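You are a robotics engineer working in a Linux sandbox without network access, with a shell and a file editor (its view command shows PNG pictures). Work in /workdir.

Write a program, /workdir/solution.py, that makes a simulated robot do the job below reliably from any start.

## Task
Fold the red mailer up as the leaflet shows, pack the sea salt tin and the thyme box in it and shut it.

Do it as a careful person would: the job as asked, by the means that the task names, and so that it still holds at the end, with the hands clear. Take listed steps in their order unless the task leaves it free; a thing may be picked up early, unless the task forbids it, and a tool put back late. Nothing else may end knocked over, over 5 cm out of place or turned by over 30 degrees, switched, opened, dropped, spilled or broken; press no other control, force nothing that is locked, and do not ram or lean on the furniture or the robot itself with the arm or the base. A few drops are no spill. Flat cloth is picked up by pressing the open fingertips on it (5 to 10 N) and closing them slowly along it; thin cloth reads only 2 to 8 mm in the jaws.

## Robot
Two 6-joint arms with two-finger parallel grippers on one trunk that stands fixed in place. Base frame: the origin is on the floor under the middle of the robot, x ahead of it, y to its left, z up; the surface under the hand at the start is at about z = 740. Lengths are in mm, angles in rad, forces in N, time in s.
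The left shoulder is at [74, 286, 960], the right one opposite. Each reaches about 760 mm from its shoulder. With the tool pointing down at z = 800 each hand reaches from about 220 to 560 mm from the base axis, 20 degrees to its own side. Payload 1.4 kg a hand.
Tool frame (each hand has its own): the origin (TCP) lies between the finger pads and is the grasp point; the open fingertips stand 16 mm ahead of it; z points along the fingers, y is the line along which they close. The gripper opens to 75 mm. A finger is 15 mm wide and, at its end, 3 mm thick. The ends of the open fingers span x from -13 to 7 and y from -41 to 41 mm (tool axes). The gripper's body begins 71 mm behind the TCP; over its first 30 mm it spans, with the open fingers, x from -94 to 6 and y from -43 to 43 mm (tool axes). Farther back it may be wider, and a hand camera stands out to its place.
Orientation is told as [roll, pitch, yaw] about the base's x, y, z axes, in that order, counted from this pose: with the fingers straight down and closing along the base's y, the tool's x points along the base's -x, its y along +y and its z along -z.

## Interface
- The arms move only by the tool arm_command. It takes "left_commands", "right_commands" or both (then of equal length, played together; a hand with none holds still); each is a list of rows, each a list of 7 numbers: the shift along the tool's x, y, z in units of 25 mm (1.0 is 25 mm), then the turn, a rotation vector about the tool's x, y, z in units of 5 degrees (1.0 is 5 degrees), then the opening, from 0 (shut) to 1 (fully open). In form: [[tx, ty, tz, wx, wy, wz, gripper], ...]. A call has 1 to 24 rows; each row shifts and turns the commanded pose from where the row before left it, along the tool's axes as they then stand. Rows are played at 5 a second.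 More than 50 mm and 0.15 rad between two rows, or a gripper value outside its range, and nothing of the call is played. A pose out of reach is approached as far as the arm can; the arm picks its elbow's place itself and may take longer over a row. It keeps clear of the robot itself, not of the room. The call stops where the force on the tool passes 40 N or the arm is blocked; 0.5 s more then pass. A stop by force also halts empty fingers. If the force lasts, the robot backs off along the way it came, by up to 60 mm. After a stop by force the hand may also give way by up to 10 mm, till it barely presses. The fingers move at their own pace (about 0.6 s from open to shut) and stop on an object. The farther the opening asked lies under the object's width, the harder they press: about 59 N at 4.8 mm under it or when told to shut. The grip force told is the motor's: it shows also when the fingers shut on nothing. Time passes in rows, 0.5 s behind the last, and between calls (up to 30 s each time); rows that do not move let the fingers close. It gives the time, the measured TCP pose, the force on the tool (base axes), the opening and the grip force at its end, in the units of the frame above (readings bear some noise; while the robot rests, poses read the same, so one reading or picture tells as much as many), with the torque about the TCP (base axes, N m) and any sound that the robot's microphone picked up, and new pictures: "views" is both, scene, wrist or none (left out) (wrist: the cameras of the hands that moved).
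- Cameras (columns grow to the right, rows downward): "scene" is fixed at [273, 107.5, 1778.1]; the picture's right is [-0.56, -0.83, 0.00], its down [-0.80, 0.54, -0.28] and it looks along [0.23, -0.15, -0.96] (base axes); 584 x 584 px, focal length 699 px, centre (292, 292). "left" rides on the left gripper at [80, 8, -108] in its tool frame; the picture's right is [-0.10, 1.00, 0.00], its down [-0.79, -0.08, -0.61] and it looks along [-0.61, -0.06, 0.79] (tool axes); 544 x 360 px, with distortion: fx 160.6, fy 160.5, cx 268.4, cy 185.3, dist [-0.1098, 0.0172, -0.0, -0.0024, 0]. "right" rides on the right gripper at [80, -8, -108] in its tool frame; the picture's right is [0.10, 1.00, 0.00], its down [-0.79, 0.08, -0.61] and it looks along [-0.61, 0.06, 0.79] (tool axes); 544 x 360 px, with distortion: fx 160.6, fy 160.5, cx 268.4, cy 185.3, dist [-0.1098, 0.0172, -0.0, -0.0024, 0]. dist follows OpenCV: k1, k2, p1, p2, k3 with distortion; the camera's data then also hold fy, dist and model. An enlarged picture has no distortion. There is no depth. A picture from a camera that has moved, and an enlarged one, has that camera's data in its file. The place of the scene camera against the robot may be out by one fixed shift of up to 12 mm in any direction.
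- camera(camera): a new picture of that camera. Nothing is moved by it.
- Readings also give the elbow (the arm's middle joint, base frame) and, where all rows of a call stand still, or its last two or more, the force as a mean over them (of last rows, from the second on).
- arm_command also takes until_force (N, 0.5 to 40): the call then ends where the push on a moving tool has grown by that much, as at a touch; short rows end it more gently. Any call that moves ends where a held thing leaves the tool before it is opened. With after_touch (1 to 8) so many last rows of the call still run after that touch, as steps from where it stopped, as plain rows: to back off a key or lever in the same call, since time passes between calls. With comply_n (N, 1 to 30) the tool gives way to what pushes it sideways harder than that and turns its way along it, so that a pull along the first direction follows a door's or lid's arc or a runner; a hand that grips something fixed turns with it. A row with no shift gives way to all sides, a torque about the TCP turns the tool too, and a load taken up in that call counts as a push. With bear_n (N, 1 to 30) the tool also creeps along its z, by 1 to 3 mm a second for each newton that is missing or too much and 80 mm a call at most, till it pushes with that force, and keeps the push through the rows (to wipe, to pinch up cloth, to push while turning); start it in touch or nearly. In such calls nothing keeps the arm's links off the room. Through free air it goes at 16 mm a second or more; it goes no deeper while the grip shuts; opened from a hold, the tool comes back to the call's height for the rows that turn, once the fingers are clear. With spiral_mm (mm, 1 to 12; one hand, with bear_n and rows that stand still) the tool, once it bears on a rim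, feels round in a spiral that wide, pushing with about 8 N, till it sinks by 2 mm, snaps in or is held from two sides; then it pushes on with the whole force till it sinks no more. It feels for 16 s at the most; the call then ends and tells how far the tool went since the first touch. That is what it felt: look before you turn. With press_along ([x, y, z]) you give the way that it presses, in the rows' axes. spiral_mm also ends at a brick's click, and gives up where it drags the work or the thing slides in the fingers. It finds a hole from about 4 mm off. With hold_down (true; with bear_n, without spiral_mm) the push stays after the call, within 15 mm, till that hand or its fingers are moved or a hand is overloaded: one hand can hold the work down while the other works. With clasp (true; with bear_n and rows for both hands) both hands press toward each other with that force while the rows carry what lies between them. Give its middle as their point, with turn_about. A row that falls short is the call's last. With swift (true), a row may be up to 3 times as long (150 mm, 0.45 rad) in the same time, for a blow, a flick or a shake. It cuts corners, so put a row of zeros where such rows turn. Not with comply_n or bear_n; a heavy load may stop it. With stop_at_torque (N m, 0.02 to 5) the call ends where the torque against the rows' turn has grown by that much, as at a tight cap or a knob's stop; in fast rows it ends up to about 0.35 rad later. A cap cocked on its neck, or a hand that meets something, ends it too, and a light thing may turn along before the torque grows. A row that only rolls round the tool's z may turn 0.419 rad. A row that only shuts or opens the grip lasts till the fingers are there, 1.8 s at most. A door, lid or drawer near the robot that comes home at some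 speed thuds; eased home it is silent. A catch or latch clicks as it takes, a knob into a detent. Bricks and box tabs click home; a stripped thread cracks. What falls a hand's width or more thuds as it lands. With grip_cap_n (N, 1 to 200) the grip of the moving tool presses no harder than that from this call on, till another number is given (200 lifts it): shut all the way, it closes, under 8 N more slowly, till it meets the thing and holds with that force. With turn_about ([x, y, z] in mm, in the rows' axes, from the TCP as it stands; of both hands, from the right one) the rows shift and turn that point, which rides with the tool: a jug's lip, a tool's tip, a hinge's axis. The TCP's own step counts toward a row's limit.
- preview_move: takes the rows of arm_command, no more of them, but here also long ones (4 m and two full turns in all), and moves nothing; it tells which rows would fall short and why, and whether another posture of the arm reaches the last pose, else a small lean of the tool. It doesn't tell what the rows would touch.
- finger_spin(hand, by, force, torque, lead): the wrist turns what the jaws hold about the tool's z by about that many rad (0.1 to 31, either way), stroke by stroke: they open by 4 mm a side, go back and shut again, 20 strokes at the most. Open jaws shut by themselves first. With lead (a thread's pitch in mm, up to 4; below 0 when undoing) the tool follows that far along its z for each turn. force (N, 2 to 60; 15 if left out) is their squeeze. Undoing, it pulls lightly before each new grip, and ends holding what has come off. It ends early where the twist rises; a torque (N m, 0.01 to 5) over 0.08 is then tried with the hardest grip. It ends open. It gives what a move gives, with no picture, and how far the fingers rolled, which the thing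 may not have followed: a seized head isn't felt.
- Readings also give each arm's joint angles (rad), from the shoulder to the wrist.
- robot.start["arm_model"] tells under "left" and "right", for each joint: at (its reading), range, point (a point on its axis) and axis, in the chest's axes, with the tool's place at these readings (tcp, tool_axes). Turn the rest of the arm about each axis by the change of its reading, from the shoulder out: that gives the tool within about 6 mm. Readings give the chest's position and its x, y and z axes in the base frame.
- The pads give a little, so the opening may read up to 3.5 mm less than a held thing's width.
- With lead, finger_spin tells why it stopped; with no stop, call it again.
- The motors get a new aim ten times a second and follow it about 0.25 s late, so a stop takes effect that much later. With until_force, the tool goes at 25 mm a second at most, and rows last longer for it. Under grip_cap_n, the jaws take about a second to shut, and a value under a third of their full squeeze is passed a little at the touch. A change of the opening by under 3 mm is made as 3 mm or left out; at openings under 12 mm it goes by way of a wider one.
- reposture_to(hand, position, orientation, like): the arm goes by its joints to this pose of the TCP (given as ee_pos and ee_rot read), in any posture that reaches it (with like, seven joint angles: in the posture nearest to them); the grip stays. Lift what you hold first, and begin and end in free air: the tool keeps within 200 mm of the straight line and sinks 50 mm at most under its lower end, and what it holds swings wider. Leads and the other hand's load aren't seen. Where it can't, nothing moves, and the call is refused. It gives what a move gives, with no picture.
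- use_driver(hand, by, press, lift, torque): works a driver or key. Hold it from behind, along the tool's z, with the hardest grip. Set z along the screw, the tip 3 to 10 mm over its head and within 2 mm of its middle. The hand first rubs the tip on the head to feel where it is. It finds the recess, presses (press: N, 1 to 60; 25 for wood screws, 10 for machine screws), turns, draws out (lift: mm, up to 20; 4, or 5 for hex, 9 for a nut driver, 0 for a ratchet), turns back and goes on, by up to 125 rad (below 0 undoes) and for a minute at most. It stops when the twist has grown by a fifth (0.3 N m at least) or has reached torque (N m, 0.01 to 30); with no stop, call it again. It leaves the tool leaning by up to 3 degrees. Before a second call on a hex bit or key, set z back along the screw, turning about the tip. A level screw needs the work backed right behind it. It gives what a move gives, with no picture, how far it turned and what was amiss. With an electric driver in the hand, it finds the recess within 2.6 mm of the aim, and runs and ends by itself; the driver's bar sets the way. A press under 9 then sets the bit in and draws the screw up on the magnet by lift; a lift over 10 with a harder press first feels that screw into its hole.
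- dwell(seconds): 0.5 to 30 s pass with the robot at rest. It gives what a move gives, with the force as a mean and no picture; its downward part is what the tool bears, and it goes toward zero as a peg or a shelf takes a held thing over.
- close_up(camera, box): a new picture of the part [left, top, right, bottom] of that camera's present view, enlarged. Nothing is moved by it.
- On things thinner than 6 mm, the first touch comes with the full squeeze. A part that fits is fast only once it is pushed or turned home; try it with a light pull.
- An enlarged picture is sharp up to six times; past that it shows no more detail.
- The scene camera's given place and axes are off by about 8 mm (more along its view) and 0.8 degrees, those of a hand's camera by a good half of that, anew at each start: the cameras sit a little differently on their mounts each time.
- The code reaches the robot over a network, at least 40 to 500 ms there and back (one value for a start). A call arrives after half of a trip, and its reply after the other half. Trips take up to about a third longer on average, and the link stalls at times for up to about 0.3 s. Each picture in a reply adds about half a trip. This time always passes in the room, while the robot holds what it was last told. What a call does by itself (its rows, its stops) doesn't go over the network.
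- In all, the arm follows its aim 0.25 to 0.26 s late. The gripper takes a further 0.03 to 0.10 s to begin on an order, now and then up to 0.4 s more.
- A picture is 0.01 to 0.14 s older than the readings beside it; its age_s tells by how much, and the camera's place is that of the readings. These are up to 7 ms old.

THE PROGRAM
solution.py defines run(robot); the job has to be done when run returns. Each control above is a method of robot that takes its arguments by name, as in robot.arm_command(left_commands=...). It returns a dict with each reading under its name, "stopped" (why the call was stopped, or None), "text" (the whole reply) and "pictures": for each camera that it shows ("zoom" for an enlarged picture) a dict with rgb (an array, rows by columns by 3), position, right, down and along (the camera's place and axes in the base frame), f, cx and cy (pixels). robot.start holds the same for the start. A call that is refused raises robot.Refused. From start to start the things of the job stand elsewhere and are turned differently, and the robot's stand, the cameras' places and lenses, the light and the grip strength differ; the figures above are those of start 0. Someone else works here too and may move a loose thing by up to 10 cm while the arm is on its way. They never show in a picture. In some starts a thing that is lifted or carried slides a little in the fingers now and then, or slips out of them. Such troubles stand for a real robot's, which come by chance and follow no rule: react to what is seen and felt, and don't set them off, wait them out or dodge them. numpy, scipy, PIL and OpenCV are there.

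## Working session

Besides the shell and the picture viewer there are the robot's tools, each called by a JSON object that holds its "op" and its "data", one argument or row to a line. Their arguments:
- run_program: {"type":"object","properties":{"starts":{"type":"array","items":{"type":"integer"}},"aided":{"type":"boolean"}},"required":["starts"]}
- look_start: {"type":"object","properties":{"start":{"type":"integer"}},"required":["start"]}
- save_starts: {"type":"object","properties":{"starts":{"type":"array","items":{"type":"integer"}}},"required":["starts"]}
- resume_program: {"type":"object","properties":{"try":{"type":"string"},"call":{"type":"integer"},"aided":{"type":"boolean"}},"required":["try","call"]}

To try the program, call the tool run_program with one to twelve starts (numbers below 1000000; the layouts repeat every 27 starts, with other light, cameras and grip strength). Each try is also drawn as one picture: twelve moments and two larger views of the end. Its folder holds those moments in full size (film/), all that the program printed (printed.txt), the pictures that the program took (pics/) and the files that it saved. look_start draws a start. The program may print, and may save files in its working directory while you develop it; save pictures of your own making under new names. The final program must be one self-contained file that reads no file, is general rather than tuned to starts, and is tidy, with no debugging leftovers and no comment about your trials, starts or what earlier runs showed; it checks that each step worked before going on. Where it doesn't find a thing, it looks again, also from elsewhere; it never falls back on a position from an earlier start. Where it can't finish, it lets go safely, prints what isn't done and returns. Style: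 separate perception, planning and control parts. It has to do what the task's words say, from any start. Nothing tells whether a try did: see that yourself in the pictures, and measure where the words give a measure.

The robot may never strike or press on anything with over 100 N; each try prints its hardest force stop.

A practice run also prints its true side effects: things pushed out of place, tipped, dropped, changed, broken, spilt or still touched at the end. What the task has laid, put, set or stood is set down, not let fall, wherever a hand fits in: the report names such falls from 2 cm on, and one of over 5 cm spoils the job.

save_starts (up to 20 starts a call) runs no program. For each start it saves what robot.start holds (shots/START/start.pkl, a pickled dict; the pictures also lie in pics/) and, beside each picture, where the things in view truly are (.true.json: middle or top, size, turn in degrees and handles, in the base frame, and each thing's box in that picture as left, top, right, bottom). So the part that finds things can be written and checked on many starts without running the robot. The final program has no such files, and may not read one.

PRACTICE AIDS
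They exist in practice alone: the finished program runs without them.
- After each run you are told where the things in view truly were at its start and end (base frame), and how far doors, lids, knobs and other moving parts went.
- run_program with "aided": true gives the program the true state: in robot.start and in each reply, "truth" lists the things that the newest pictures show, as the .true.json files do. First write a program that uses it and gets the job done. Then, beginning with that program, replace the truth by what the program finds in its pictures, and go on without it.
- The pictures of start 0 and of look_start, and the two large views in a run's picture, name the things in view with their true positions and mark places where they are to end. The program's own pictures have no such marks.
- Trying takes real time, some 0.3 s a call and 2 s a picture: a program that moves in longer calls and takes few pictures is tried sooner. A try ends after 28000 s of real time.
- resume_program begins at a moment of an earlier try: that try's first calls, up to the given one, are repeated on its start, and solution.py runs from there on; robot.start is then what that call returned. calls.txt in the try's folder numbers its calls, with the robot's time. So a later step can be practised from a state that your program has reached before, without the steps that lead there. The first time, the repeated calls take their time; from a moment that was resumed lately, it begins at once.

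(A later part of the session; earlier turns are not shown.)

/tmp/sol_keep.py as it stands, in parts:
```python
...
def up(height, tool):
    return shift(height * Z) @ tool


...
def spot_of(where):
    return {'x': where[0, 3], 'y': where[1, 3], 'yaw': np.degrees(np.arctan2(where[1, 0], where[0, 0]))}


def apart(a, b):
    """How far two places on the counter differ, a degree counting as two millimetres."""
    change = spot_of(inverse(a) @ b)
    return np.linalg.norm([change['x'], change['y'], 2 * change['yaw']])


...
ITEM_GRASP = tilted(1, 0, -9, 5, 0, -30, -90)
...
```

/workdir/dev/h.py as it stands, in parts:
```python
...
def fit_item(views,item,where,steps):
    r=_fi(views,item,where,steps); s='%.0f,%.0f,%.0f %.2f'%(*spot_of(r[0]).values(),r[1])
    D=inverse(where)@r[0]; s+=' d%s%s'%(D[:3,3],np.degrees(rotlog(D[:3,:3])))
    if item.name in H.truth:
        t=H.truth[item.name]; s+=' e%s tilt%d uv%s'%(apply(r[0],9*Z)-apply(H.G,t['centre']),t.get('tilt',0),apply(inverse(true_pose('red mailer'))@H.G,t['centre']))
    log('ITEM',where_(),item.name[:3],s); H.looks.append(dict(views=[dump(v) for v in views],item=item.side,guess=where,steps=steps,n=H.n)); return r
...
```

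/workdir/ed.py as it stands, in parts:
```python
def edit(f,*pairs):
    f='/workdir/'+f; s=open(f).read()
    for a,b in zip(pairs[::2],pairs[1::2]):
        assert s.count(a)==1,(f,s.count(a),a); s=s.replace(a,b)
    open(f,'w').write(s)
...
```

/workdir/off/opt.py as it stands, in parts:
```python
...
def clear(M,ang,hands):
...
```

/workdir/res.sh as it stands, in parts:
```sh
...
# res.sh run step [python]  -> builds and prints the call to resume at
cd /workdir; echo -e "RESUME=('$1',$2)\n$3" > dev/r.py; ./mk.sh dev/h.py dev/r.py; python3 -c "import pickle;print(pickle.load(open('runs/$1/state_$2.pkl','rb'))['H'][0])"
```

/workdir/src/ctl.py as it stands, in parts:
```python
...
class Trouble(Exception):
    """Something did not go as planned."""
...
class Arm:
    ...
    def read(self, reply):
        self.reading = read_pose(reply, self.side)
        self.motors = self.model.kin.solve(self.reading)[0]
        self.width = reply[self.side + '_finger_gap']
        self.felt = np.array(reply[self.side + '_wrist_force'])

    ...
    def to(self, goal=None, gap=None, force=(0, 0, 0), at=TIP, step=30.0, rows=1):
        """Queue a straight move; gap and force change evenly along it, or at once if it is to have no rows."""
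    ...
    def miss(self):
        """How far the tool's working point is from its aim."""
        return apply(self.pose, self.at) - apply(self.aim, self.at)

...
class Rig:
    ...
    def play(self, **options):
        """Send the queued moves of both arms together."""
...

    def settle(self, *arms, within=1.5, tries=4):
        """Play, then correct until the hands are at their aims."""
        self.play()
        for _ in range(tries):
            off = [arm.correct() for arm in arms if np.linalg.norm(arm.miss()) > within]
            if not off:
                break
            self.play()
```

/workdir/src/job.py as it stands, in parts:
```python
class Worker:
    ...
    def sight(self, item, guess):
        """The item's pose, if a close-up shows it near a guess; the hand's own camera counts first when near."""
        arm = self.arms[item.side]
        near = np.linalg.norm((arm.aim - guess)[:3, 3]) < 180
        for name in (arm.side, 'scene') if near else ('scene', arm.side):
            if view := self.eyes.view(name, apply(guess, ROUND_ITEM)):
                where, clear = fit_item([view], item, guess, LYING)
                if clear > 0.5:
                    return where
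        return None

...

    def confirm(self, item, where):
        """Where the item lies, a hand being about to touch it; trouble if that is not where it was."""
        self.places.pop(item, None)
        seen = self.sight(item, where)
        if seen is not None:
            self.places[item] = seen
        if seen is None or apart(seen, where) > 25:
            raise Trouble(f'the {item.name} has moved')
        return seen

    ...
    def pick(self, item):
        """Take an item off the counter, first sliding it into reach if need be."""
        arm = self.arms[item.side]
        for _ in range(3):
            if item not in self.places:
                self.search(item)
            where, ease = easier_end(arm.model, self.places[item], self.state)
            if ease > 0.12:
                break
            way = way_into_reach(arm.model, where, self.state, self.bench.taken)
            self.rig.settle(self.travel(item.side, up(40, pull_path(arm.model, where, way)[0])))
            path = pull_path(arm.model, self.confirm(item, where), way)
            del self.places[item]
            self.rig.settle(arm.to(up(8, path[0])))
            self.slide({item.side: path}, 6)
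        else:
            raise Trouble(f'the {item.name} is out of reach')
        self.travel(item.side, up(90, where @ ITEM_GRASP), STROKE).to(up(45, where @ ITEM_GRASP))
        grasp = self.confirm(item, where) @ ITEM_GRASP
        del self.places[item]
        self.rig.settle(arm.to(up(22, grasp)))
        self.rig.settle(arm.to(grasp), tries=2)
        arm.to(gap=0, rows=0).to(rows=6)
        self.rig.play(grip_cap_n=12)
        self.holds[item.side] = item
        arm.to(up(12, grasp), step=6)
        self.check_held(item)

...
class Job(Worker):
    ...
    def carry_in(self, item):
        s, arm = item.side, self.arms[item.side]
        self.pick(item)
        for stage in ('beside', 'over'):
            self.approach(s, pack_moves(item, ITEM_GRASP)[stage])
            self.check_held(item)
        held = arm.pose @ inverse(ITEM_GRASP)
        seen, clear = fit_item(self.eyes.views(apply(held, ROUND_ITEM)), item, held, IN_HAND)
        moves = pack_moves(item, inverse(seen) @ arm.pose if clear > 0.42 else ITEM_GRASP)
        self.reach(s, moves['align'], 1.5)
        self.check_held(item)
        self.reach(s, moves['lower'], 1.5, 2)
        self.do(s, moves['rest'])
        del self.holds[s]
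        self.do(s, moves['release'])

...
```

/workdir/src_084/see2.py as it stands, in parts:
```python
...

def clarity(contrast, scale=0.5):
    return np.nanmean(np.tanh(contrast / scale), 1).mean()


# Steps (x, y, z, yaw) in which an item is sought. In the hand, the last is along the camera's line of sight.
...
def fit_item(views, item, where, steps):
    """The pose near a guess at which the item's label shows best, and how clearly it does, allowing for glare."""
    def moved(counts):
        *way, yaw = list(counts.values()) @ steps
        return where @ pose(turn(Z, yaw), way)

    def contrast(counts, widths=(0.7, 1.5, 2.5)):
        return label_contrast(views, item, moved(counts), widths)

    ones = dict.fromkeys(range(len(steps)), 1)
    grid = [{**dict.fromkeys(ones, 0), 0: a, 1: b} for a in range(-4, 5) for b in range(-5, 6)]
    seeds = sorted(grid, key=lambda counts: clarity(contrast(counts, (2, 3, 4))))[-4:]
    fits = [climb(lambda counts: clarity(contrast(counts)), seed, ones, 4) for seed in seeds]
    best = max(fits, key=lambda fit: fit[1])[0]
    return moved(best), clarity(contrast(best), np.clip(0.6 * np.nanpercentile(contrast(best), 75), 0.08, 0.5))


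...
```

```bash
cd /workdir && python3 - <<'E'
exec(open('ed.py').read())
edit('src/see2.py',
'''def clarity(contrast, scale=0.5):
    return np.nanmean(np.tanh(contrast / scale), 1).mean()
''','''def clarity(contrast, scale=0.5):
    """How clearly the label's sides show, from the worst to the best."""
    return np.sort(np.nanmean(np.tanh(contrast / scale), 1))
''',
"clarity(contrast(counts, (2, 3, 4))))[-4:]","clarity(contrast(counts, (2, 3, 4))).mean())[-4:]",
"clarity(contrast(counts)), seed","clarity(contrast(counts)).mean(), seed")
edit('src/job.py',"if clear > 0.5:","if clear[1] > 0.35 and clear.mean() > 0.45:","if clear > 0.42 else","if clear.mean() > 0.42 else",
'''        grasp = self.confirm(item, where) @ ITEM_GRASP
        del self.places[item]
        self.rig.settle(arm.to(up(22, grasp)))
        self.rig.settle(arm.to(grasp), tries=2)
''','''        where = self.confirm(item, where)
        grasp = where @ ITEM_GRASP
        self.rig.settle(arm.to(up(26, grasp)))
        self.confirm(item, where, 6)
        del self.places[item]
        self.rig.settle(arm.to(grasp), tries=2, blocked=10)
''',
"def confirm(self, item, where):","def confirm(self, item, where, within=25):","apart(seen, where) > 25:","apart(seen, where) > within:")
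edit('src/ctl.py','''    def settle(self, *arms, within=1.5, tries=4):
        """Play, then correct until the hands are at their aims."""
        self.play()
        for _ in range(tries):
''','''    def settle(self, *arms, within=1.5, tries=4, blocked=25):
        """Play, then correct until the hands are at their aims, unless one has landed on something."""
        self.play()
        for _ in range(tries):
            if any(arm.miss()[2] > blocked for arm in arms):
                raise Trouble("something is in the hand's way")
''')
edit('dev/h.py',"(*spot_of(r[0]).values(),r[1])","(*spot_of(r[0]).values(),r[1].mean())")
E
grep -n "clarity\|fit_item" src/*.py | cut -c1-120; grep -h "pick:21" runs/08[34]_*/log.txt | sed 's/.* m[-0-9]*,[-0-9]*,//; s/ .*//' | sort -n | uniq -c | tr '\n' ';'; grep -h "LOOK fold_wing:15" runs/08[234]_*/log.txt | grep -o "[LR]w=[-0-9()]*" | tr '\n' ' '; ./lg.py 084_start44 632 714 a | cut -c1-160
```

```text
src/job.py:144:                where, clear = fit_item([view], item, guess, LYING)
src/job.py:562:        seen, clear = fit_item(self.eyes.views(apply(held, ROUND_ITEM)), item, held, IN_HAND)
src/see2.py:41:def clarity(contrast, scale=0.5):
src/see2.py:52:def fit_item(views, item, where, steps):
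src/see2.py:63:    seeds = sorted(grid, key=lambda counts: clarity(contrast(counts, (2, 3, 4))).mean())[-4:]
src/see2.py:64:    fits = [climb(lambda counts: clarity(contrast(counts)).mean(), seed, ones, 4) for seed in seeds]
src/see2.py:66:    return moved(best), clarity(contrast(best), np.clip(0.6 * np.nanpercentile(contrast(best), 75), 0.08,
     11 -2;     26 -1;     32 0;     29 1;     11 2;      7 3;      2 4;      1 5;      1 7;      1 13;      2 14;Lw=96(96) Rw=93(93) Lw=95(95) Rw=97(97) Lw=93(94) Rw=97(96) Lw=94(94) Rw=91(95) Lw=93(93) Rw=92(92) Lw=90(90) Rw=94(94) Lw=91(91) Rw=95(96) Lw=94(94) Rw=92(95) Lw=90(96) Rw=97(96) Lw=93(94) Rw=95(95) Lw=97(96) Rw=97(96) Lw=93(92) Rw=89(94) Lw=87(92) Rw=95(103) Lw=94(92) Rw=90(96) Lw=83(94) Lw=98(103) Rw=95(94) Lw=96(97) Rw=93(93) Lw=95(95) Rw=90(92) Lw=96(96) Rw=97(99) Lw=98(97) Rw=93(94) Lw=91(92) Lw=87(92) Rw=91(91) Lw=96(96) Rw=97(96) Lw=87(92) Rw=94(98) Lw=91(90) Lw=96(90) Rw=98(98) Lw=60(60) Lw=95(94) Rw=63(62) Rw=96(95) Lw=94(95) Rw=92(98) Lw=98(98) Rw=92(91) Lw=94(94) Rw=92(93) Lw=92(92) Rw=91(93) Lw=92(92) Rw=95(95) Lw=91(92) Lw=86(92) Rw=94(94) Lw=98(98) Rw=96(95) 633 fold_tuck:9 l m-5,0,-3 g0 F1,-11,-2
636 L fold_tuck:10 s84 l85 r84 @419,-1,-90 e2,0,0 tk=70(69)
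638 fold_wing:12 l m-2,-1,-1 g0 F2,-14,1
645 fold_wing:13
646 fold_wing:14 l m-4,2,-1 g0 F1,1,-4
647 fold_wing:15 l m2,0,-1 g0 F1,-11,-2
650 L fold_wing:15 s84 l84 r86 @421,-7,-94 e1,1,1 ld=-7(-8) Lw=60
650 ## 20#2
652 fold_wing:12 l m-1,0,2 g0 F1,-14,1
659 fold_wing:13
660 fold_wing:14 l m-4,3,-1 g0 F1,-1,-5
661 fold_wing:15 l m0,-2,0 g0 F1,-12,0
664 L fold_wing:15 s73 l82 r86 @421,-7,-94 e1,2,0 Lw=95(94)
666 fold_wing:3 r m2,-5,-10 g0 F0,-12,-1
669 L fold_wing:4 s85 l81 r77 @422,-9,-94 e2,2,0 Lw=90(94)
673 hold_tuck:5 l m0,1,1 g40 F0,-8,2
676 L hold_tuck:5 s86 l85 r76 @421,-8,-94 e1,1,0
677 hold_tuck:6 l m0,0,-2 g2 F-3,-6,2
680 fold_wing:7 l m0,0,0 g2 F-1,-5,0
681 fold_wing:9 l m0,0,0 g2 F1,-1,9
684 L fold_wing:9 s84 l91 r87 @421,-8,-95 e1,1,1
687 fold_wing:12 r m1,-4,-5 g0 F-2,-3,-3
694 fold_wing:13
695 fold_wing:14 r m1,2,-9 g0 F-2,-1,-4
696 fold_wing:15 r m-3,2,-8 g0 F0,-10,0
699 L fold_wing:15 s85 l92 r86 @423,-6,-94 e1,0,0 Rw=63(62)
699 ## 21#2
702 fold_wing:12 r m0,1,2 g0 F-2,-5,-2
709 fold_wing:13
710 fold_wing:14 r m2,1,-9 g0 F-2,-1,-5
711 fold_wing:15 r m-3,1,-8 g0 F0,-10,-1
714 L fold_wing:15 s84 l92 r86 @423,-6,-94 e1,1,0 Rw=96(95)
```

```bash
cd /workdir && grep -n "def apart" -A5 src/*.py && sed -i 's/self.confirm(item, where, 6)/self.confirm(item, where, 8)/' src/job.py && ./mk.sh && timeout 500 python3 off/dry2.py "[9]" "[(250,700,0)]" 23 | tail -5 | cut -c1-300; ./mk.sh dev/h.py && rm -rf src_089 && cp -r src src_089
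```

```text
src/plan.py:90:def apart(a, b):
src/plan.py-91-    """How far two places on the counter differ, a degree counting as two millimetres."""
src/plan.py-92-    change = spot_of(inverse(a) @ b)
src/plan.py-93-    return np.linalg.norm([change['x'], change['y'], 2 * change['yaw']])
src/plan.py-94-
src/plan.py-95-
9 250 0 8 raise_back tab=-3l@touch53 body=1l:wingL@lift_57 fing=-1l:wingL@lift_57
9 250 0 11 lift_side tab=1r@lift_476
9 250 0 12 roll_side body=0r:tuck@lift_57 fing=-1r:outerR@latch500 det2=1stand_:176,-28,113
9 250 0 15 lift_side tab=1l@lift_476
9 250 0 16 roll_side body=0l:tuck@lift_57 fing=-1l:outerL@latch500 det2=1stand_:-176,-28,113Traceback (most recent call last):
  File "/workdir/off/dry2.py", line 74, in <module>
    act(); J.rig.play() if 0 else 0
    ~~~^^
  File "job", line 534, in pack
  File "job", line 563, in carry_in
AttributeError: 'int' object has no attribute 'mean'
```

```bash
cd /workdir && grep -n "fit_item" off/dry2.py off/mc.py | cut -c1-200
```

```text
off/dry2.py:35:Rig.play=play; Eyes.view=lambda *a:None;  fit_item=lambda v,i,w,s:(w,1)
```

{"op": "run_program", "data": {
  "starts": [229,221,230,232,235,236,237,241,233,216,217,218]
}}

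```text
start 229: the program ran to its end; ended at 1313 s after 604 calls; force stops 0; side effects: none; picture: runs/089_start229/film.png
truly, at the start (base frame, mm): red mailer middle [414.0, -38.0, 741.0], turned -59.0 degrees; sea salt tin middle [662.0, 226.0, 749.0], turned 129.0 degrees; red mailer inside top [418.0, -36.0, 743.0], turned -59.0 degrees; thyme box middle [504.0, -331.0, 749.0], turned -157.0 degrees; grooved side middle [389.0, -555.0, 764.0], turned 90.0 degrees; grooved side middle [460.0, -555.0, 764.0], turned -90.0 degrees; carved tile middle [549.0, -540.0, 748.0], turned -96.0 degrees; carved tile middle [549.0, -620.0, 748.0], turned -86.0 degrees; bamboo tray middle [500.0, 530.0, 750.0], turned -90.0 degrees; carved tile middle [629.0, -580.0, 748.0], turned -88.0 degrees; red mailer left inner wall middle [319.0, 122.0, 741.0], turned to 0.0 degrees (shut 90.0, open 0.0); marble mold base middle [520.0, -810.0, 758.0], turned -90.0 degrees; red mailer left wall top middle [336.0, 93.0, 741.0], turned to 0.0 degrees (shut 90.0, open 0.0); red mailer right front ear middle [399.0, -172.0, 741.0], turned to -0.0 degrees (shut 90.0, open 0.0); red mailer left back ear middle [429.0, 97.0, 741.0], turned to 0.0 degrees (shut 90.0, open 0.0); red mailer right inner wall middle [510.0, -198.0, 741.0], turned to 0.0 degrees (shut 90.0, open 0.0)
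truly, at the end (base frame, mm): red mailer middle [436.0, 4.0, 741.0], turned -90.0 degrees; red mailer inside top [440.0, 4.0, 743.0], turned -90.0 degrees; thyme box middle [440.0, -29.0, 752.0], turned -180.0 degrees; red mailer right wall top middle [436.0, -81.0, 803.0], turned to 81.0 degrees (shut 90.0, open 0.0); red mailer left wall top middle [436.0, 90.0, 802.0], turned to 93.7 degrees (shut 90.0, open 0.0); red mailer right outer wall middle [436.0, -84.0, 772.0], turned to 89.6 degrees (shut 90.0, open 0.0); red mailer right back ear middle [464.0, -81.0, 770.0], turned to 89.5 degrees (shut 90.0, open 0.0); red mailer left outer wall middle [436.0, 93.0, 772.0], turned to 89.6 degrees (shut 90.0, open 0.0); red mailer left back ear middle [465.0, 90.0, 770.0], turned to 89.5 degrees (shut 90.0, open 0.0); red mailer right inner wall middle [436.0, -77.0, 774.0], turned to 98.2 degrees (shut 90.0, open 0.0); red mailer left inner wall middle [436.0, 86.0, 772.0], turned to 85.6 degrees (shut 90.0, open 0.0); red mailer right lid wing middle [437.0, -70.0, 778.0], turned to 95.8 degrees (shut 90.0, open 0.0); red mailer left lid wing middle [437.0, 80.0, 778.0], turned to 94.9 degrees (shut 90.0, open 0.0); red mailer right front ear middle [406.0, -81.0, 771.0], turned to 89.5 degrees (shut 90.0, open 0.0); red mailer left front ear middle [406.0, 90.0, 771.0], turned to 89.5 degrees (shut 90.0, open 0.0); red mailer lid middle [436.0, 4.0, 800.0], turned to 91.5 degrees (shut 90.0, open 0.0)
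truly, parts that move: red mailer left inner wall turns from 90 (shut) to 0 (open) degrees: 0 at the start, 0 to 111.4 on the way, 85.6 at the end; red mailer left wall top turns from 90 (shut) to 0 (open) degrees: 0 at the start, 0 to 98.2 on the way, 93.7 at the end; red mailer right front ear turns from 90 (shut) to 0 (open) degrees: -0 at the start, -24.1 to 158.6 on the way, 89.5 at the end; red mailer left back ear turns from 90 (shut) to 0 (open) degrees: 0 at the start, -24.6 to 161 on the way, 89.5 at the end; red mailer right inner wall turns from 90 (shut) to 0 (open) degrees: 0 at the start, 0 to 110.5 on the way, 98.2 at the end; red mailer right wall top turns from 90 (shut) to 0 (open) degrees: 0 at the start, -0.2 to 98 on the way, 81 at the end; red mailer right outer wall turns from 90 (shut) to 0 (open) degrees: -0 at the start, -0.1 to 90.1 on the way, 89.6 at the end; red mailer back wall turns from 90 (shut) to 0 (open) degrees: -0 at the start, -0 to 145.2 on the way, 91.3 at the end
cal0.92 | DONE n=604

start 221: the program ran to its end; ended at 1208 s after 662 calls; force stops 0; side effects: none; picture: runs/089_start221/film.png
truly, at the start (base frame, mm): red mailer middle [507.0, 4.0, 741.0], turned 83.0 degrees; sea salt tin middle [290.0, 331.0, 749.0], turned 61.0 degrees; red mailer inside top [503.0, 4.0, 743.0], turned 83.0 degrees; thyme box middle [461.0, -302.0, 749.0], turned -6.0 degrees; red mailer left lid wing middle [331.0, -75.0, 741.0], turned to 0.0 degrees (shut 90.0, open 0.0); red mailer right lid wing middle [355.0, 122.0, 741.0], turned to 0.0 degrees (shut 90.0, open 0.0); red mailer right back ear middle [439.0, 121.0, 741.0], turned to 0.0 degrees (shut 90.0, open 0.0); red mailer left back ear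 middle [413.0, -94.0, 741.0], turned to 0.0 degrees (shut 90.0, open 0.0); red mailer lid middle [343.0, 23.0, 741.0], turned to -0.0 degrees (shut 90.0, open 0.0); red mailer tuck flap middle [266.0, 33.0, 741.0], turned to -0.0 degrees (shut 90.0, open 0.0); red mailer back wall middle [424.0, 14.0, 741.0], turned to -0.0 degrees (shut 90.0, open 0.0); red mailer right wall top middle [525.0, 156.0, 741.0], turned to 0.0 degrees (shut 90.0, open 0.0); red mailer right inner wall middle [529.0, 189.0, 741.0], turned to 0.0 degrees (shut 90.0, open 0.0); red mailer right outer wall middle [521.0, 122.0, 741.0], turned to -0.0 degrees (shut 90.0, open 0.0); red mailer left wall top middle [489.0, -148.0, 741.0], turned to 0.0 degrees (shut 90.0, open 0.0); red mailer left outer wall middle [493.0, -114.0, 741.0], turned to -0.0 degrees (shut 90.0, open 0.0)
truly, at the end (base frame, mm): red mailer middle [423.0, 3.0, 741.0], turned -90.0 degrees; sea salt tin middle [431.0, 37.0, 752.0], turned -1.0 degrees; red mailer inside top [427.0, 3.0, 743.0], turned -90.0 degrees; thyme box middle [428.0, -33.0, 752.0], turned -1.0 degrees; red mailer right wall top middle [423.0, -82.0, 803.0], turned to 88.4 degrees (shut 90.0, open 0.0); red mailer left wall top middle [423.0, 89.0, 802.0], turned to 92.9 degrees (shut 90.0, open 0.0); red mailer right outer wall middle [423.0, -85.0, 772.0], turned to 89.5 degrees (shut 90.0, open 0.0); red mailer right back ear middle [452.0, -82.0, 770.0], turned to 89.5 degrees (shut 90.0, open 0.0); red mailer left outer wall middle [423.0, 92.0, 772.0], turned to 89.6 degrees (shut 90.0, open 0.0); red mailer left back ear middle [452.0, 88.0, 770.0], turned to 89.5 degrees (shut 90.0, open 0.0); red mailer right inner wall middle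 [423.0, -78.0, 773.0], turned to 90.9 degrees (shut 90.0, open 0.0); red mailer right lid wing middle [425.0, -73.0, 778.0], turned to 91.9 degrees (shut 90.0, open 0.0); red mailer left inner wall middle [423.0, 85.0, 772.0], turned to 86.4 degrees (shut 90.0, open 0.0); red mailer left lid wing middle [425.0, 80.0, 778.0], turned to 91.8 degrees (shut 90.0, open 0.0); red mailer right front ear middle [394.0, -82.0, 771.0], turned to 89.5 degrees (shut 90.0, open 0.0); red mailer left front ear middle [394.0, 89.0, 771.0], turned to 89.5 degrees (shut 90.0, open 0.0)
truly, parts that move: red mailer left lid wing turns from 90 (shut) to 0 (open) degrees: 0 at the start, -18.5 to 166.8 on the way, 91.8 at the end; red mailer right lid wing turns from 90 (shut) to 0 (open) degrees: 0 at the start, 0 to 164.1 on the way, 91.9 at the end; red mailer right back ear turns from 90 (shut) to 0 (open) degrees: 0 at the start, -23.3 to 151.2 on the way, 89.5 at the end; red mailer left back ear turns from 90 (shut) to 0 (open) degrees: 0 at the start, -23.3 to 149.4 on the way, 89.5 at the end; red mailer lid turns from 90 (shut) to 0 (open) degrees: -0 at the start, -37 to 91.5 on the way, 91.5 at the end; red mailer tuck flap turns from 90 (shut) to 0 (open) degrees: -0 at the start, -0 to 125.8 on the way, 88.1 at the end; red mailer back wall turns from 90 (shut) to 0 (open) degrees: -0 at the start, -0.1 to 144.7 on the way, 91.3 at the end; red mailer right wall top turns from 90 (shut) to 0 (open) degrees: 0 at the start, -0.4 to 97.8 on the way, 88.4 at the end
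cal0.97 | DONE n=662

start 230: the program ran to its end; ended at 1248 s after 612 calls; force stops 0; side effects: none; picture: runs/089_start230/film.png
truly, at the start (base frame, mm): red mailer middle [391.0, -56.0, 741.0], turned -107.0 degrees; sea salt tin middle [580.0, 177.0, 749.0], turned -19.0 degrees; red mailer inside top [395.0, -57.0, 743.0], turned -107.0 degrees; thyme box middle [636.0, -287.0, 749.0], turned -73.0 degrees; grooved side middle [339.0, -605.0, 764.0], turned 90.0 degrees; bamboo tray middle [450.0, 480.0, 750.0], turned -90.0 degrees; grooved side middle [410.0, -605.0, 764.0], turned -90.0 degrees; red mailer right inner wall middle [337.0, -234.0, 741.0], turned to 0.0 degrees (shut 90.0, open 0.0); carved tile middle [499.0, -590.0, 748.0], turned -96.0 degrees; red mailer right wall top middle [347.0, -202.0, 741.0], turned to 0.0 degrees (shut 90.0, open 0.0); carved tile middle [499.0, -670.0, 748.0], turned -86.0 degrees; red mailer left inner wall middle [445.0, 122.0, 741.0], turned to 0.0 degrees (shut 90.0, open 0.0); red mailer right outer wall middle [356.0, -170.0, 741.0], turned to -0.0 degrees (shut 90.0, open 0.0); red mailer left front ear middle [345.0, 71.0, 741.0], turned to -0.0 degrees (shut 90.0, open 0.0); red mailer right front ear middle [282.0, -135.0, 741.0], turned to -0.0 degrees (shut 90.0, open 0.0); red mailer right back ear middle [438.0, -183.0, 741.0], turned to 0.0 degrees (shut 90.0, open 0.0)
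truly, at the end (base frame, mm): red mailer middle [427.0, -3.0, 741.0], turned -91.0 degrees; red mailer left wall top middle [428.0, 82.0, 803.0], turned to 89.7 degrees (shut 90.0, open 0.0); red mailer right wall top middle [426.0, -88.0, 802.0], turned to 93.6 degrees (shut 90.0, open 0.0); red mailer left outer wall middle [428.0, 86.0, 772.0], turned to 89.5 degrees (shut 90.0, open 0.0); red mailer right outer wall middle [426.0, -91.0, 772.0], turned to 89.6 degrees (shut 90.0, open 0.0); red mailer left inner wall middle [428.0, 78.0, 773.0], turned to 89.6 degrees (shut 90.0, open 0.0); red mailer left lid wing middle [430.0, 74.0, 778.0], turned to 90.2 degrees (shut 90.0, open 0.0); red mailer right inner wall middle [426.0, -84.0, 772.0], turned to 85.7 degrees (shut 90.0, open 0.0); red mailer right lid wing middle [427.0, -80.0, 778.0], turned to 90.9 degrees (shut 90.0, open 0.0); red mailer left front ear middle [399.0, 83.0, 771.0], turned to 89.4 degrees (shut 90.0, open 0.0); red mailer lid middle [427.0, -3.0, 800.0], turned to 91.5 degrees (shut 90.0, open 0.0); red mailer back wall middle [479.0, -4.0, 772.0], turned to 91.1 degrees (shut 90.0, open 0.0); red mailer tuck flap middle [377.0, -2.0, 771.0], turned to 88.1 degrees (shut 90.0, open 0.0); red mailer front wall middle [374.0, -2.0, 772.0], turned to 89.3 degrees (shut 90.0, open 0.0); bamboo tray middle [450.0, 480.0, 750.0], turned -90.0 degrees; carved tile middle [499.0, -590.0, 748.0], turned -96.0 degrees
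truly, parts that move: red mailer right inner wall turns from 90 (shut) to 0 (open) degrees: 0 at the start, 0 to 104.2 on the way, 85.7 at the end; red mailer right wall top turns from 90 (shut) to 0 (open) degrees: 0 at the start, -0.1 to 98.2 on the way, 93.6 at the end; red mailer left inner wall turns from 90 (shut) to 0 (open) degrees: 0 at the start, 0 to 110.6 on the way, 89.6 at the end; red mailer right outer wall turns from 90 (shut) to 0 (open) degrees: -0 at the start, -0.4 to 90.6 on the way, 89.6 at the end; red mailer left front ear turns from 90 (shut) to 0 (open) degrees: -0 at the start, -24.7 to 151.2 on the way, 89.4 at the end; red mailer right front ear turns from 90 (shut) to 0 (open) degrees: -0 at the start, -24.7 to 160 on the way, 89.5 at the end; red mailer right back ear turns from 90 (shut) to 0 (open) degrees: 0 at the start, -27.9 to 154.5 on the way, 89.5 at the end; red mailer right lid wing turns from 90 (shut) to 0 (open) degrees: 0 at the start, 0 to 164 on the way, 90.9 at the end
cal0.97 | DONE n=612

start 232: the program ran to its end; ended at 1177 s after 597 calls; force stops 0; side effects: none; picture: runs/089_start232/film.png
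truly, at the start (base frame, mm): red mailer middle [488.0, -40.0, 741.0], turned -78.0 degrees; sea salt tin middle [743.0, 226.0, 749.0], turned 4.0 degrees; red mailer inside top [492.0, -39.0, 743.0], turned -78.0 degrees; thyme box middle [472.0, -283.0, 749.0], turned -21.0 degrees; grooved side middle [439.0, -605.0, 764.0], turned 90.0 degrees; grooved side middle [510.0, -605.0, 764.0], turned -90.0 degrees; bamboo tray middle [550.0, 480.0, 750.0], turned -90.0 degrees; carved tile middle [599.0, -590.0, 748.0], turned -96.0 degrees; carved tile middle [599.0, -670.0, 748.0], turned -86.0 degrees; carved tile middle [679.0, -630.0, 748.0], turned -88.0 degrees; red mailer right inner wall middle [526.0, -222.0, 741.0], turned to 0.0 degrees (shut 90.0, open 0.0); red mailer left inner wall middle [450.0, 142.0, 741.0], turned to 0.0 degrees (shut 90.0, open 0.0); red mailer right front ear middle [430.0, -162.0, 741.0], turned to -0.0 degrees (shut 90.0, open 0.0)
truly, at the end (base frame, mm): red mailer middle [420.0, 6.0, 741.0], turned -89.0 degrees; sea salt tin middle [427.0, 41.0, 752.0], turned 0.0 degrees; thyme box middle [427.0, -24.0, 752.0], turned 1.0 degrees; red mailer right wall top middle [422.0, -79.0, 802.0], turned to 93.6 degrees (shut 90.0, open 0.0); red mailer left wall top middle [419.0, 92.0, 802.0], turned to 93.3 degrees (shut 90.0, open 0.0); red mailer right outer wall middle [422.0, -82.0, 772.0], turned to 89.6 degrees (shut 90.0, open 0.0); red mailer left outer wall middle [419.0, 95.0, 772.0], turned to 89.6 degrees (shut 90.0, open 0.0); red mailer right inner wall middle [422.0, -75.0, 772.0], turned to 85.7 degrees (shut 90.0, open 0.0); red mailer left inner wall middle [419.0, 88.0, 772.0], turned to 86.1 degrees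 (shut 90.0, open 0.0); red mailer right lid wing middle [423.0, -67.0, 778.0], turned to 98.0 degrees (shut 90.0, open 0.0); red mailer left lid wing middle [421.0, 82.0, 778.0], turned to 93.1 degrees (shut 90.0, open 0.0); red mailer left front ear middle [389.0, 91.0, 771.0], turned to 89.5 degrees (shut 90.0, open 0.0); red mailer lid middle [421.0, 6.0, 800.0], turned to 91.5 degrees (shut 90.0, open 0.0); red mailer back wall middle [472.0, 7.0, 772.0], turned to 91.1 degrees (shut 90.0, open 0.0); red mailer tuck flap middle [371.0, 6.0, 771.0], turned to 88.1 degrees (shut 90.0, open 0.0); red mailer front wall middle [368.0, 6.0, 772.0], turned to 89.3 degrees (shut 90.0, open 0.0)
truly, parts that move: red mailer right inner wall turns from 90 (shut) to 0 (open) degrees: 0 at the start, 0 to 110 on the way, 85.7 at the end; red mailer left inner wall turns from 90 (shut) to 0 (open) degrees: 0 at the start, 0 to 101.6 on the way, 86.1 at the end; red mailer right front ear turns from 90 (shut) to 0 (open) degrees: -0 at the start, -24.2 to 159.4 on the way, 89.5 at the end; red mailer right wall top turns from 90 (shut) to 0 (open) degrees: 0 at the start, 0 to 98.1 on the way, 93.6 at the end; red mailer right outer wall turns from 90 (shut) to 0 (open) degrees: -0 at the start, -0.6 to 90.5 on the way, 89.6 at the end; red mailer left wall top turns from 90 (shut) to 0 (open) degrees: 0 at the start, -0.8 to 98.2 on the way, 93.3 at the end; red mailer front wall turns from 90 (shut) to 0 (open) degrees: 0 at the start, 0 to 146.8 on the way, 89.3 at the end; red mailer left front ear turns from 90 (shut) to 0 (open) degrees: -0 at the start, -24.2 to 152 on the way, 89.5 at the end
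cal0.96 | DONE n=597

start 235: the program ran to its end; ended at 1153 s after 630 calls; force stops 0; side effects: none; picture: runs/089_start235/film.png
truly, at the start (base frame, mm): red mailer middle [400.0, -76.0, 741.0], turned -119.0 degrees; sea salt tin middle [403.0, 192.0, 749.0], turned 45.0 degrees; red mailer inside top [404.0, -78.0, 743.0], turned -119.0 degrees; thyme box middle [528.0, -396.0, 749.0], turned -40.0 degrees; red mailer front wall middle [328.0, -37.0, 741.0], turned to 0.0 degrees (shut 90.0, open 0.0); red mailer left front ear middle [380.0, 58.0, 741.0], turned to -0.0 degrees (shut 90.0, open 0.0); red mailer right front ear middle [277.0, -132.0, 741.0], turned to -0.0 degrees (shut 90.0, open 0.0); grooved side middle [339.0, -655.0, 764.0], turned 90.0 degrees; red mailer left outer wall middle [457.0, 28.0, 741.0], turned to -0.0 degrees (shut 90.0, open 0.0); red mailer left wall top middle [473.0, 58.0, 741.0], turned to 0.0 degrees (shut 90.0, open 0.0); grooved side middle [410.0, -655.0, 764.0], turned -90.0 degrees; red mailer right outer wall middle [343.0, -181.0, 741.0], turned to -0.0 degrees (shut 90.0, open 0.0); red mailer left inner wall middle [489.0, 87.0, 741.0], turned to 0.0 degrees (shut 90.0, open 0.0); red mailer right wall top middle [327.0, -210.0, 741.0], turned to 0.0 degrees (shut 90.0, open 0.0); red mailer back wall middle [473.0, -116.0, 741.0], turned to -0.0 degrees (shut 90.0, open 0.0); red mailer left back ear middle [524.0, -20.0, 741.0], turned to 0.0 degrees (shut 90.0, open 0.0)
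truly, at the end (base frame, mm): red mailer middle [426.0, 5.0, 741.0], turned -90.0 degrees; sea salt tin middle [434.0, 40.0, 752.0], turned 0.0 degrees; red mailer inside top [430.0, 5.0, 743.0], turned -90.0 degrees; thyme box middle [431.0, -29.0, 752.0], turned 0.0 degrees; red mailer left wall top middle [427.0, 90.0, 802.0], turned to 93.6 degrees (shut 90.0, open 0.0); red mailer right wall top middle [426.0, -80.0, 802.0], turned to 93.5 degrees (shut 90.0, open 0.0); red mailer left outer wall middle [427.0, 93.0, 772.0], turned to 89.6 degrees (shut 90.0, open 0.0); red mailer right outer wall middle [426.0, -84.0, 772.0], turned to 89.6 degrees (shut 90.0, open 0.0); red mailer left inner wall middle [427.0, 86.0, 772.0], turned to 85.7 degrees (shut 90.0, open 0.0); red mailer right inner wall middle [426.0, -77.0, 772.0], turned to 85.8 degrees (shut 90.0, open 0.0); red mailer left lid wing middle [428.0, 80.0, 778.0], turned to 95.3 degrees (shut 90.0, open 0.0); red mailer right lid wing middle [427.0, -69.0, 778.0], turned to 97.7 degrees (shut 90.0, open 0.0); red mailer left front ear middle [397.0, 90.0, 771.0], turned to 89.4 degrees (shut 90.0, open 0.0); red mailer right front ear middle [396.0, -80.0, 771.0], turned to 89.5 degrees (shut 90.0, open 0.0); bamboo tray middle [450.0, 430.0, 750.0], turned -90.0 degrees; red mailer lid middle [427.0, 5.0, 800.0], turned to 91.5 degrees (shut 90.0, open 0.0)
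truly, parts that move: red mailer front wall turns from 90 (shut) to 0 (open) degrees: 0 at the start, 0 to 146.7 on the way, 89.3 at the end; red mailer left front ear turns from 90 (shut) to 0 (open) degrees: -0 at the start, -23.8 to 142.6 on the way, 89.4 at the end; red mailer right front ear turns from 90 (shut) to 0 (open) degrees: -0 at the start, -23.8 to 155.5 on the way, 89.5 at the end; red mailer left outer wall turns from 90 (shut) to 0 (open) degrees: -0 at the start, -0 to 90.4 on the way, 89.6 at the end; red mailer left wall top turns from 90 (shut) to 0 (open) degrees: 0 at the start, -0.3 to 98.3 on the way, 93.6 at the end; red mailer right outer wall turns from 90 (shut) to 0 (open) degrees: -0 at the start, -0.2 to 90.5 on the way, 89.6 at the end; red mailer left inner wall turns from 90 (shut) to 0 (open) degrees: 0 at the start, 0 to 110.6 on the way, 85.7 at the end; red mailer right wall top turns from 90 (shut) to 0 (open) degrees: 0 at the start, -0.2 to 98 on the way, 93.5 at the end
cal0.96 | 18!pick:the thyme box has moved | 18#2 | DONE n=630

start 236: the program ran to its end; ended at 1365 s after 682 calls; force stops 0; side effects: none; picture: runs/089_start236/film.png
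truly, at the start (base frame, mm): red mailer middle [374.0, -174.0, 741.0], turned 34.0 degrees; sea salt tin middle [592.0, 112.0, 749.0], turned 168.0 degrees; red mailer inside top [372.0, -171.0, 743.0], turned 34.0 degrees; thyme box middle [488.0, -400.0, 749.0], turned 105.0 degrees; red mailer left front ear middle [330.0, -302.0, 741.0], turned to -0.0 degrees (shut 90.0, open 0.0); red mailer left outer wall middle [275.0, -241.0, 741.0], turned to -0.0 degrees (shut 90.0, open 0.0); red mailer left wall top middle [247.0, -260.0, 741.0], turned to -0.0 degrees (shut 90.0, open 0.0); bamboo tray middle [450.0, 430.0, 750.0], turned -90.0 degrees; red mailer left inner wall middle [220.0, -279.0, 741.0], turned to -0.0 degrees (shut 90.0, open 0.0); red mailer front wall middle [420.0, -243.0, 741.0], turned to -0.0 degrees (shut 90.0, open 0.0); red mailer left back ear middle [239.0, -167.0, 741.0], turned to 0.0 degrees (shut 90.0, open 0.0); red mailer back wall middle [327.0, -106.0, 741.0], turned to -0.0 degrees (shut 90.0, open 0.0); red mailer right front ear middle [509.0, -181.0, 741.0], turned to -0.0 degrees (shut 90.0, open 0.0); red mailer left lid wing middle [199.0, -94.0, 741.0], turned to -0.0 degrees (shut 90.0, open 0.0); red mailer right outer wall middle [472.0, -108.0, 741.0], turned to -0.0 degrees (shut 90.0, open 0.0); red mailer lid middle [282.0, -38.0, 741.0], turned to -0.0 degrees (shut 90.0, open 0.0)
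truly, at the end (base frame, mm): red mailer middle [426.0, 0.0, 741.0], turned -89.0 degrees; sea salt tin middle [433.0, 36.0, 752.0], turned -180.0 degrees; red mailer inside top [430.0, 0.0, 743.0], turned -89.0 degrees; thyme box middle [432.0, -36.0, 752.0], turned -179.0 degrees; red mailer right wall top middle [427.0, -85.0, 802.0], turned to 93.5 degrees (shut 90.0, open 0.0); red mailer left wall top middle [426.0, 85.0, 803.0], turned to 82.9 degrees (shut 90.0, open 0.0); red mailer right outer wall middle [427.0, -89.0, 772.0], turned to 89.6 degrees (shut 90.0, open 0.0); red mailer right back ear middle [456.0, -85.0, 770.0], turned to 89.5 degrees (shut 90.0, open 0.0); red mailer left outer wall middle [426.0, 89.0, 772.0], turned to 89.6 degrees (shut 90.0, open 0.0); red mailer left back ear middle [454.0, 85.0, 770.0], turned to 89.5 degrees (shut 90.0, open 0.0); red mailer right inner wall middle [427.0, -81.0, 772.0], turned to 85.8 degrees (shut 90.0, open 0.0); red mailer right lid wing middle [428.0, -74.0, 778.0], turned to 97.6 degrees (shut 90.0, open 0.0); red mailer left inner wall middle [426.0, 81.0, 773.0], turned to 96.3 degrees (shut 90.0, open 0.0); red mailer right front ear middle [397.0, -85.0, 771.0], turned to 89.5 degrees (shut 90.0, open 0.0); red mailer left lid wing middle [427.0, 74.0, 778.0], turned to 98.7 degrees (shut 90.0, open 0.0); red mailer left front ear middle [396.0, 85.0, 771.0], turned to 89.5 degrees (shut 90.0, open 0.0)
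truly, parts that move: red mailer left front ear turns from 90 (shut) to 0 (open) degrees: -0 at the start, -23.1 to 152.3 on the way, 89.5 at the end; red mailer left outer wall turns from 90 (shut) to 0 (open) degrees: -0 at the start, -0.1 to 90.2 on the way, 89.6 at the end; red mailer left wall top turns from 90 (shut) to 0 (open) degrees: -0 at the start, -0.3 to 98.3 on the way, 82.9 at the end; red mailer left inner wall turns from 90 (shut) to 0 (open) degrees: -0 at the start, -0 to 110.5 on the way, 96.3 at the end; red mailer front wall turns from 90 (shut) to 0 (open) degrees: -0 at the start, -0 to 146.4 on the way, 89.3 at the end; red mailer left back ear turns from 90 (shut) to 0 (open) degrees: 0 at the start, -24.2 to 162.5 on the way, 89.5 at the end; red mailer back wall turns from 90 (shut) to 0 (open) degrees: -0 at the start, -0 to 145.1 on the way, 90.7 at the end; red mailer right front ear turns from 90 (shut) to 0 (open) degrees: -0 at the start, -23.1 to 157.4 on the way, 89.5 at the end
cal0.94 | DONE n=682

start 237: the program ran to its end; ended at 1177 s after 692 calls; force stops 0; side effects: none; picture: runs/089_start237/film.png
truly, at the start (base frame, mm): red mailer middle [441.0, 145.0, 741.0], turned 139.0 degrees; sea salt tin middle [326.0, 379.0, 749.0], turned 164.0 degrees; red mailer inside top [438.0, 142.0, 743.0], turned 139.0 degrees; thyme box middle [403.0, -179.0, 749.0], turned 66.0 degrees; red mailer tuck flap middle [283.0, -39.0, 741.0], turned to -0.0 degrees (shut 90.0, open 0.0); red mailer lid middle [333.0, 20.0, 741.0], turned to -0.0 degrees (shut 90.0, open 0.0); red mailer right lid wing middle [258.0, 85.0, 741.0], turned to 0.0 degrees (shut 90.0, open 0.0); red mailer left lid wing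 middle [408.0, -45.0, 741.0], turned to 0.0 degrees (shut 90.0, open 0.0); red mailer back wall middle [386.0, 82.0, 741.0], turned to -0.0 degrees (shut 90.0, open 0.0); red mailer right back ear middle [306.0, 153.0, 741.0], turned to 0.0 degrees (shut 90.0, open 0.0); bamboo tray middle [400.0, 630.0, 750.0], turned -90.0 degrees; red mailer left back ear middle [469.0, 12.0, 741.0], turned to 0.0 degrees (shut 90.0, open 0.0); red mailer right outer wall middle [351.0, 222.0, 741.0], turned to -0.0 degrees (shut 90.0, open 0.0); red mailer right wall top middle [325.0, 244.0, 741.0], turned to 0.0 degrees (shut 90.0, open 0.0); red mailer left outer wall middle [531.0, 67.0, 741.0], turned to -0.0 degrees (shut 90.0, open 0.0); red mailer right inner wall middle [300.0, 266.0, 741.0], turned to 0.0 degrees (shut 90.0, open 0.0)
truly, at the end (base frame, mm): red mailer middle [429.0, 7.0, 741.0], turned -90.0 degrees; sea salt tin middle [434.0, 40.0, 752.0], turned 179.0 degrees; red mailer inside top [433.0, 7.0, 743.0], turned -90.0 degrees; thyme box middle [433.0, -26.0, 752.0], turned 2.0 degrees; red mailer right wall top middle [428.0, -78.0, 802.0], turned to 93.6 degrees (shut 90.0, open 0.0); red mailer left wall top middle [429.0, 92.0, 802.0], turned to 93.4 degrees (shut 90.0, open 0.0); red mailer right outer wall middle [428.0, -82.0, 772.0], turned to 89.6 degrees (shut 90.0, open 0.0); red mailer right inner wall middle [428.0, -74.0, 772.0], turned to 85.8 degrees (shut 90.0, open 0.0); red mailer left outer wall middle [429.0, 95.0, 772.0], turned to 89.6 degrees (shut 90.0, open 0.0); red mailer right lid wing middle [430.0, -68.0, 778.0], turned to 94.8 degrees (shut 90.0, open 0.0); red mailer right front ear middle [399.0, -78.0, 771.0],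 turned to 89.5 degrees (shut 90.0, open 0.0); red mailer left inner wall middle [429.0, 88.0, 772.0], turned to 85.9 degrees (shut 90.0, open 0.0); red mailer left lid wing middle [431.0, 82.0, 778.0], turned to 93.8 degrees (shut 90.0, open 0.0); red mailer left front ear middle [400.0, 92.0, 771.0], turned to 89.5 degrees (shut 90.0, open 0.0); carved tile middle [449.0, -440.0, 748.0], turned -96.0 degrees; red mailer lid middle [429.0, 7.0, 800.0], turned to 91.5 degrees (shut 90.0, open 0.0)
truly, parts that move: red mailer tuck flap turns from 90 (shut) to 0 (open) degrees: -0 at the start, -0 to 129.3 on the way, 88.1 at the end; red mailer lid turns from 90 (shut) to 0 (open) degrees: -0 at the start, -36.1 to 91.5 on the way, 91.5 at the end; red mailer right lid wing turns from 90 (shut) to 0 (open) degrees: 0 at the start, 0 to 167.6 on the way, 94.8 at the end; red mailer left lid wing turns from 90 (shut) to 0 (open) degrees: 0 at the start, -12.6 to 166.7 on the way, 93.8 at the end; red mailer back wall turns from 90 (shut) to 0 (open) degrees: -0 at the start, -0.1 to 144.1 on the way, 91.1 at the end; red mailer right back ear turns from 90 (shut) to 0 (open) degrees: 0 at the start, -21.6 to 151.6 on the way, 89.5 at the end; red mailer left back ear turns from 90 (shut) to 0 (open) degrees: 0 at the start, -21.6 to 159.8 on the way, 89.5 at the end; red mailer right outer wall turns from 90 (shut) to 0 (open) degrees: -0 at the start, -0.5 to 90.5 on the way, 89.6 at the end
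cal0.97 | 8!raise_back:the mailer has moved | 8#2 | 18!pick:the thyme box has moved | 18#2 | DONE n=692

start 241: the program ran to its end; ended at 1173 s after 595 calls; force stops 0; side effects: none; picture: runs/089_start241/film.png
truly, at the start (base frame, mm): red mailer middle [424.0, -32.0, 741.0], turned -123.0 degrees; sea salt tin middle [586.0, 257.0, 749.0], turned -84.0 degrees; red mailer inside top [427.0, -34.0, 743.0], turned -123.0 degrees; thyme box middle [586.0, -309.0, 749.0], turned 10.0 degrees; grooved side middle [339.0, -505.0, 764.0], turned 90.0 degrees; grooved side middle [410.0, -505.0, 764.0], turned -90.0 degrees; carved tile middle [499.0, -570.0, 748.0], turned -86.0 degrees; carved tile middle [499.0, -490.0, 748.0], turned -96.0 degrees; marble mold base middle [470.0, -760.0, 758.0], turned -90.0 degrees; carved tile middle [579.0, -530.0, 748.0], turned -88.0 degrees; bamboo tray middle [450.0, 580.0, 750.0], turned -90.0 degrees; red mailer right inner wall middle [322.0, -187.0, 741.0], turned to 0.0 degrees (shut 90.0, open 0.0); red mailer right wall top middle [340.0, -160.0, 741.0], turned to 0.0 degrees (shut 90.0, open 0.0); red mailer right lid wing middle [507.0, -205.0, 741.0], turned to 0.0 degrees (shut 90.0, open 0.0)
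truly, at the end (base frame, mm): red mailer middle [418.0, 0.0, 741.0], turned -91.0 degrees; sea salt tin middle [425.0, 36.0, 752.0], turned -2.0 degrees; red mailer inside top [422.0, 0.0, 743.0], turned -91.0 degrees; thyme box middle [420.0, -34.0, 752.0], turned 0.0 degrees; red mailer left wall top middle [420.0, 86.0, 802.0], turned to 93.6 degrees (shut 90.0, open 0.0); red mailer right wall top middle [417.0, -85.0, 802.0], turned to 92.7 degrees (shut 90.0, open 0.0); red mailer left outer wall middle [420.0, 89.0, 772.0], turned to 89.6 degrees (shut 90.0, open 0.0); red mailer right outer wall middle [417.0, -88.0, 772.0], turned to 89.6 degrees (shut 90.0, open 0.0); red mailer left back ear middle [449.0, 85.0, 770.0], turned to 89.5 degrees (shut 90.0, open 0.0); red mailer right back ear middle [446.0, -85.0, 770.0], turned to 89.5 degrees (shut 90.0, open 0.0); red mailer left inner wall middle [420.0, 82.0, 772.0], turned to 85.7 degrees (shut 90.0, open 0.0); red mailer right inner wall middle [417.0, -81.0, 772.0], turned to 86.6 degrees (shut 90.0, open 0.0); red mailer left lid wing middle [421.0, 75.0, 778.0], turned to 95.8 degrees (shut 90.0, open 0.0); red mailer right lid wing middle [418.0, -75.0, 778.0], turned to 94.8 degrees (shut 90.0, open 0.0); red mailer left front ear middle [390.0, 86.0, 771.0], turned to 89.5 degrees (shut 90.0, open 0.0); red mailer right front ear middle [387.0, -84.0, 771.0], turned to 89.5 degrees (shut 90.0, open 0.0)
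truly, parts that move: red mailer right inner wall turns from 90 (shut) to 0 (open) degrees: 0 at the start, 0 to 111.1 on the way, 86.6 at the end; red mailer right wall top turns from 90 (shut) to 0 (open) degrees: 0 at the start, -0.4 to 97.8 on the way, 92.7 at the end; red mailer right lid wing turns from 90 (shut) to 0 (open) degrees: 0 at the start, 0 to 169.2 on the way, 94.8 at the end; red mailer right back ear turns from 90 (shut) to 0 (open) degrees: 0 at the start, -22.4 to 157.1 on the way, 89.5 at the end; red mailer right outer wall turns from 90 (shut) to 0 (open) degrees: -0 at the start, -0.1 to 90.5 on the way, 89.6 at the end; red mailer left front ear turns from 90 (shut) to 0 (open) degrees: -0 at the start, -25.9 to 151.8 on the way, 89.5 at the end; red mailer front wall turns from 90 (shut) to 0 (open) degrees: 0 at the start, 0 to 147.4 on the way, 89.3 at the end; red mailer left outer wall turns from 90 (shut) to 0 (open) degrees: -0 at the start, -0.1 to 90.3 on the way, 89.6 at the end
cal0.97 | DONE n=595

start 233: the program ran to its end; ended at 1067 s after 623 calls; force stops 0; side effects: none; picture: runs/089_start233/film.png
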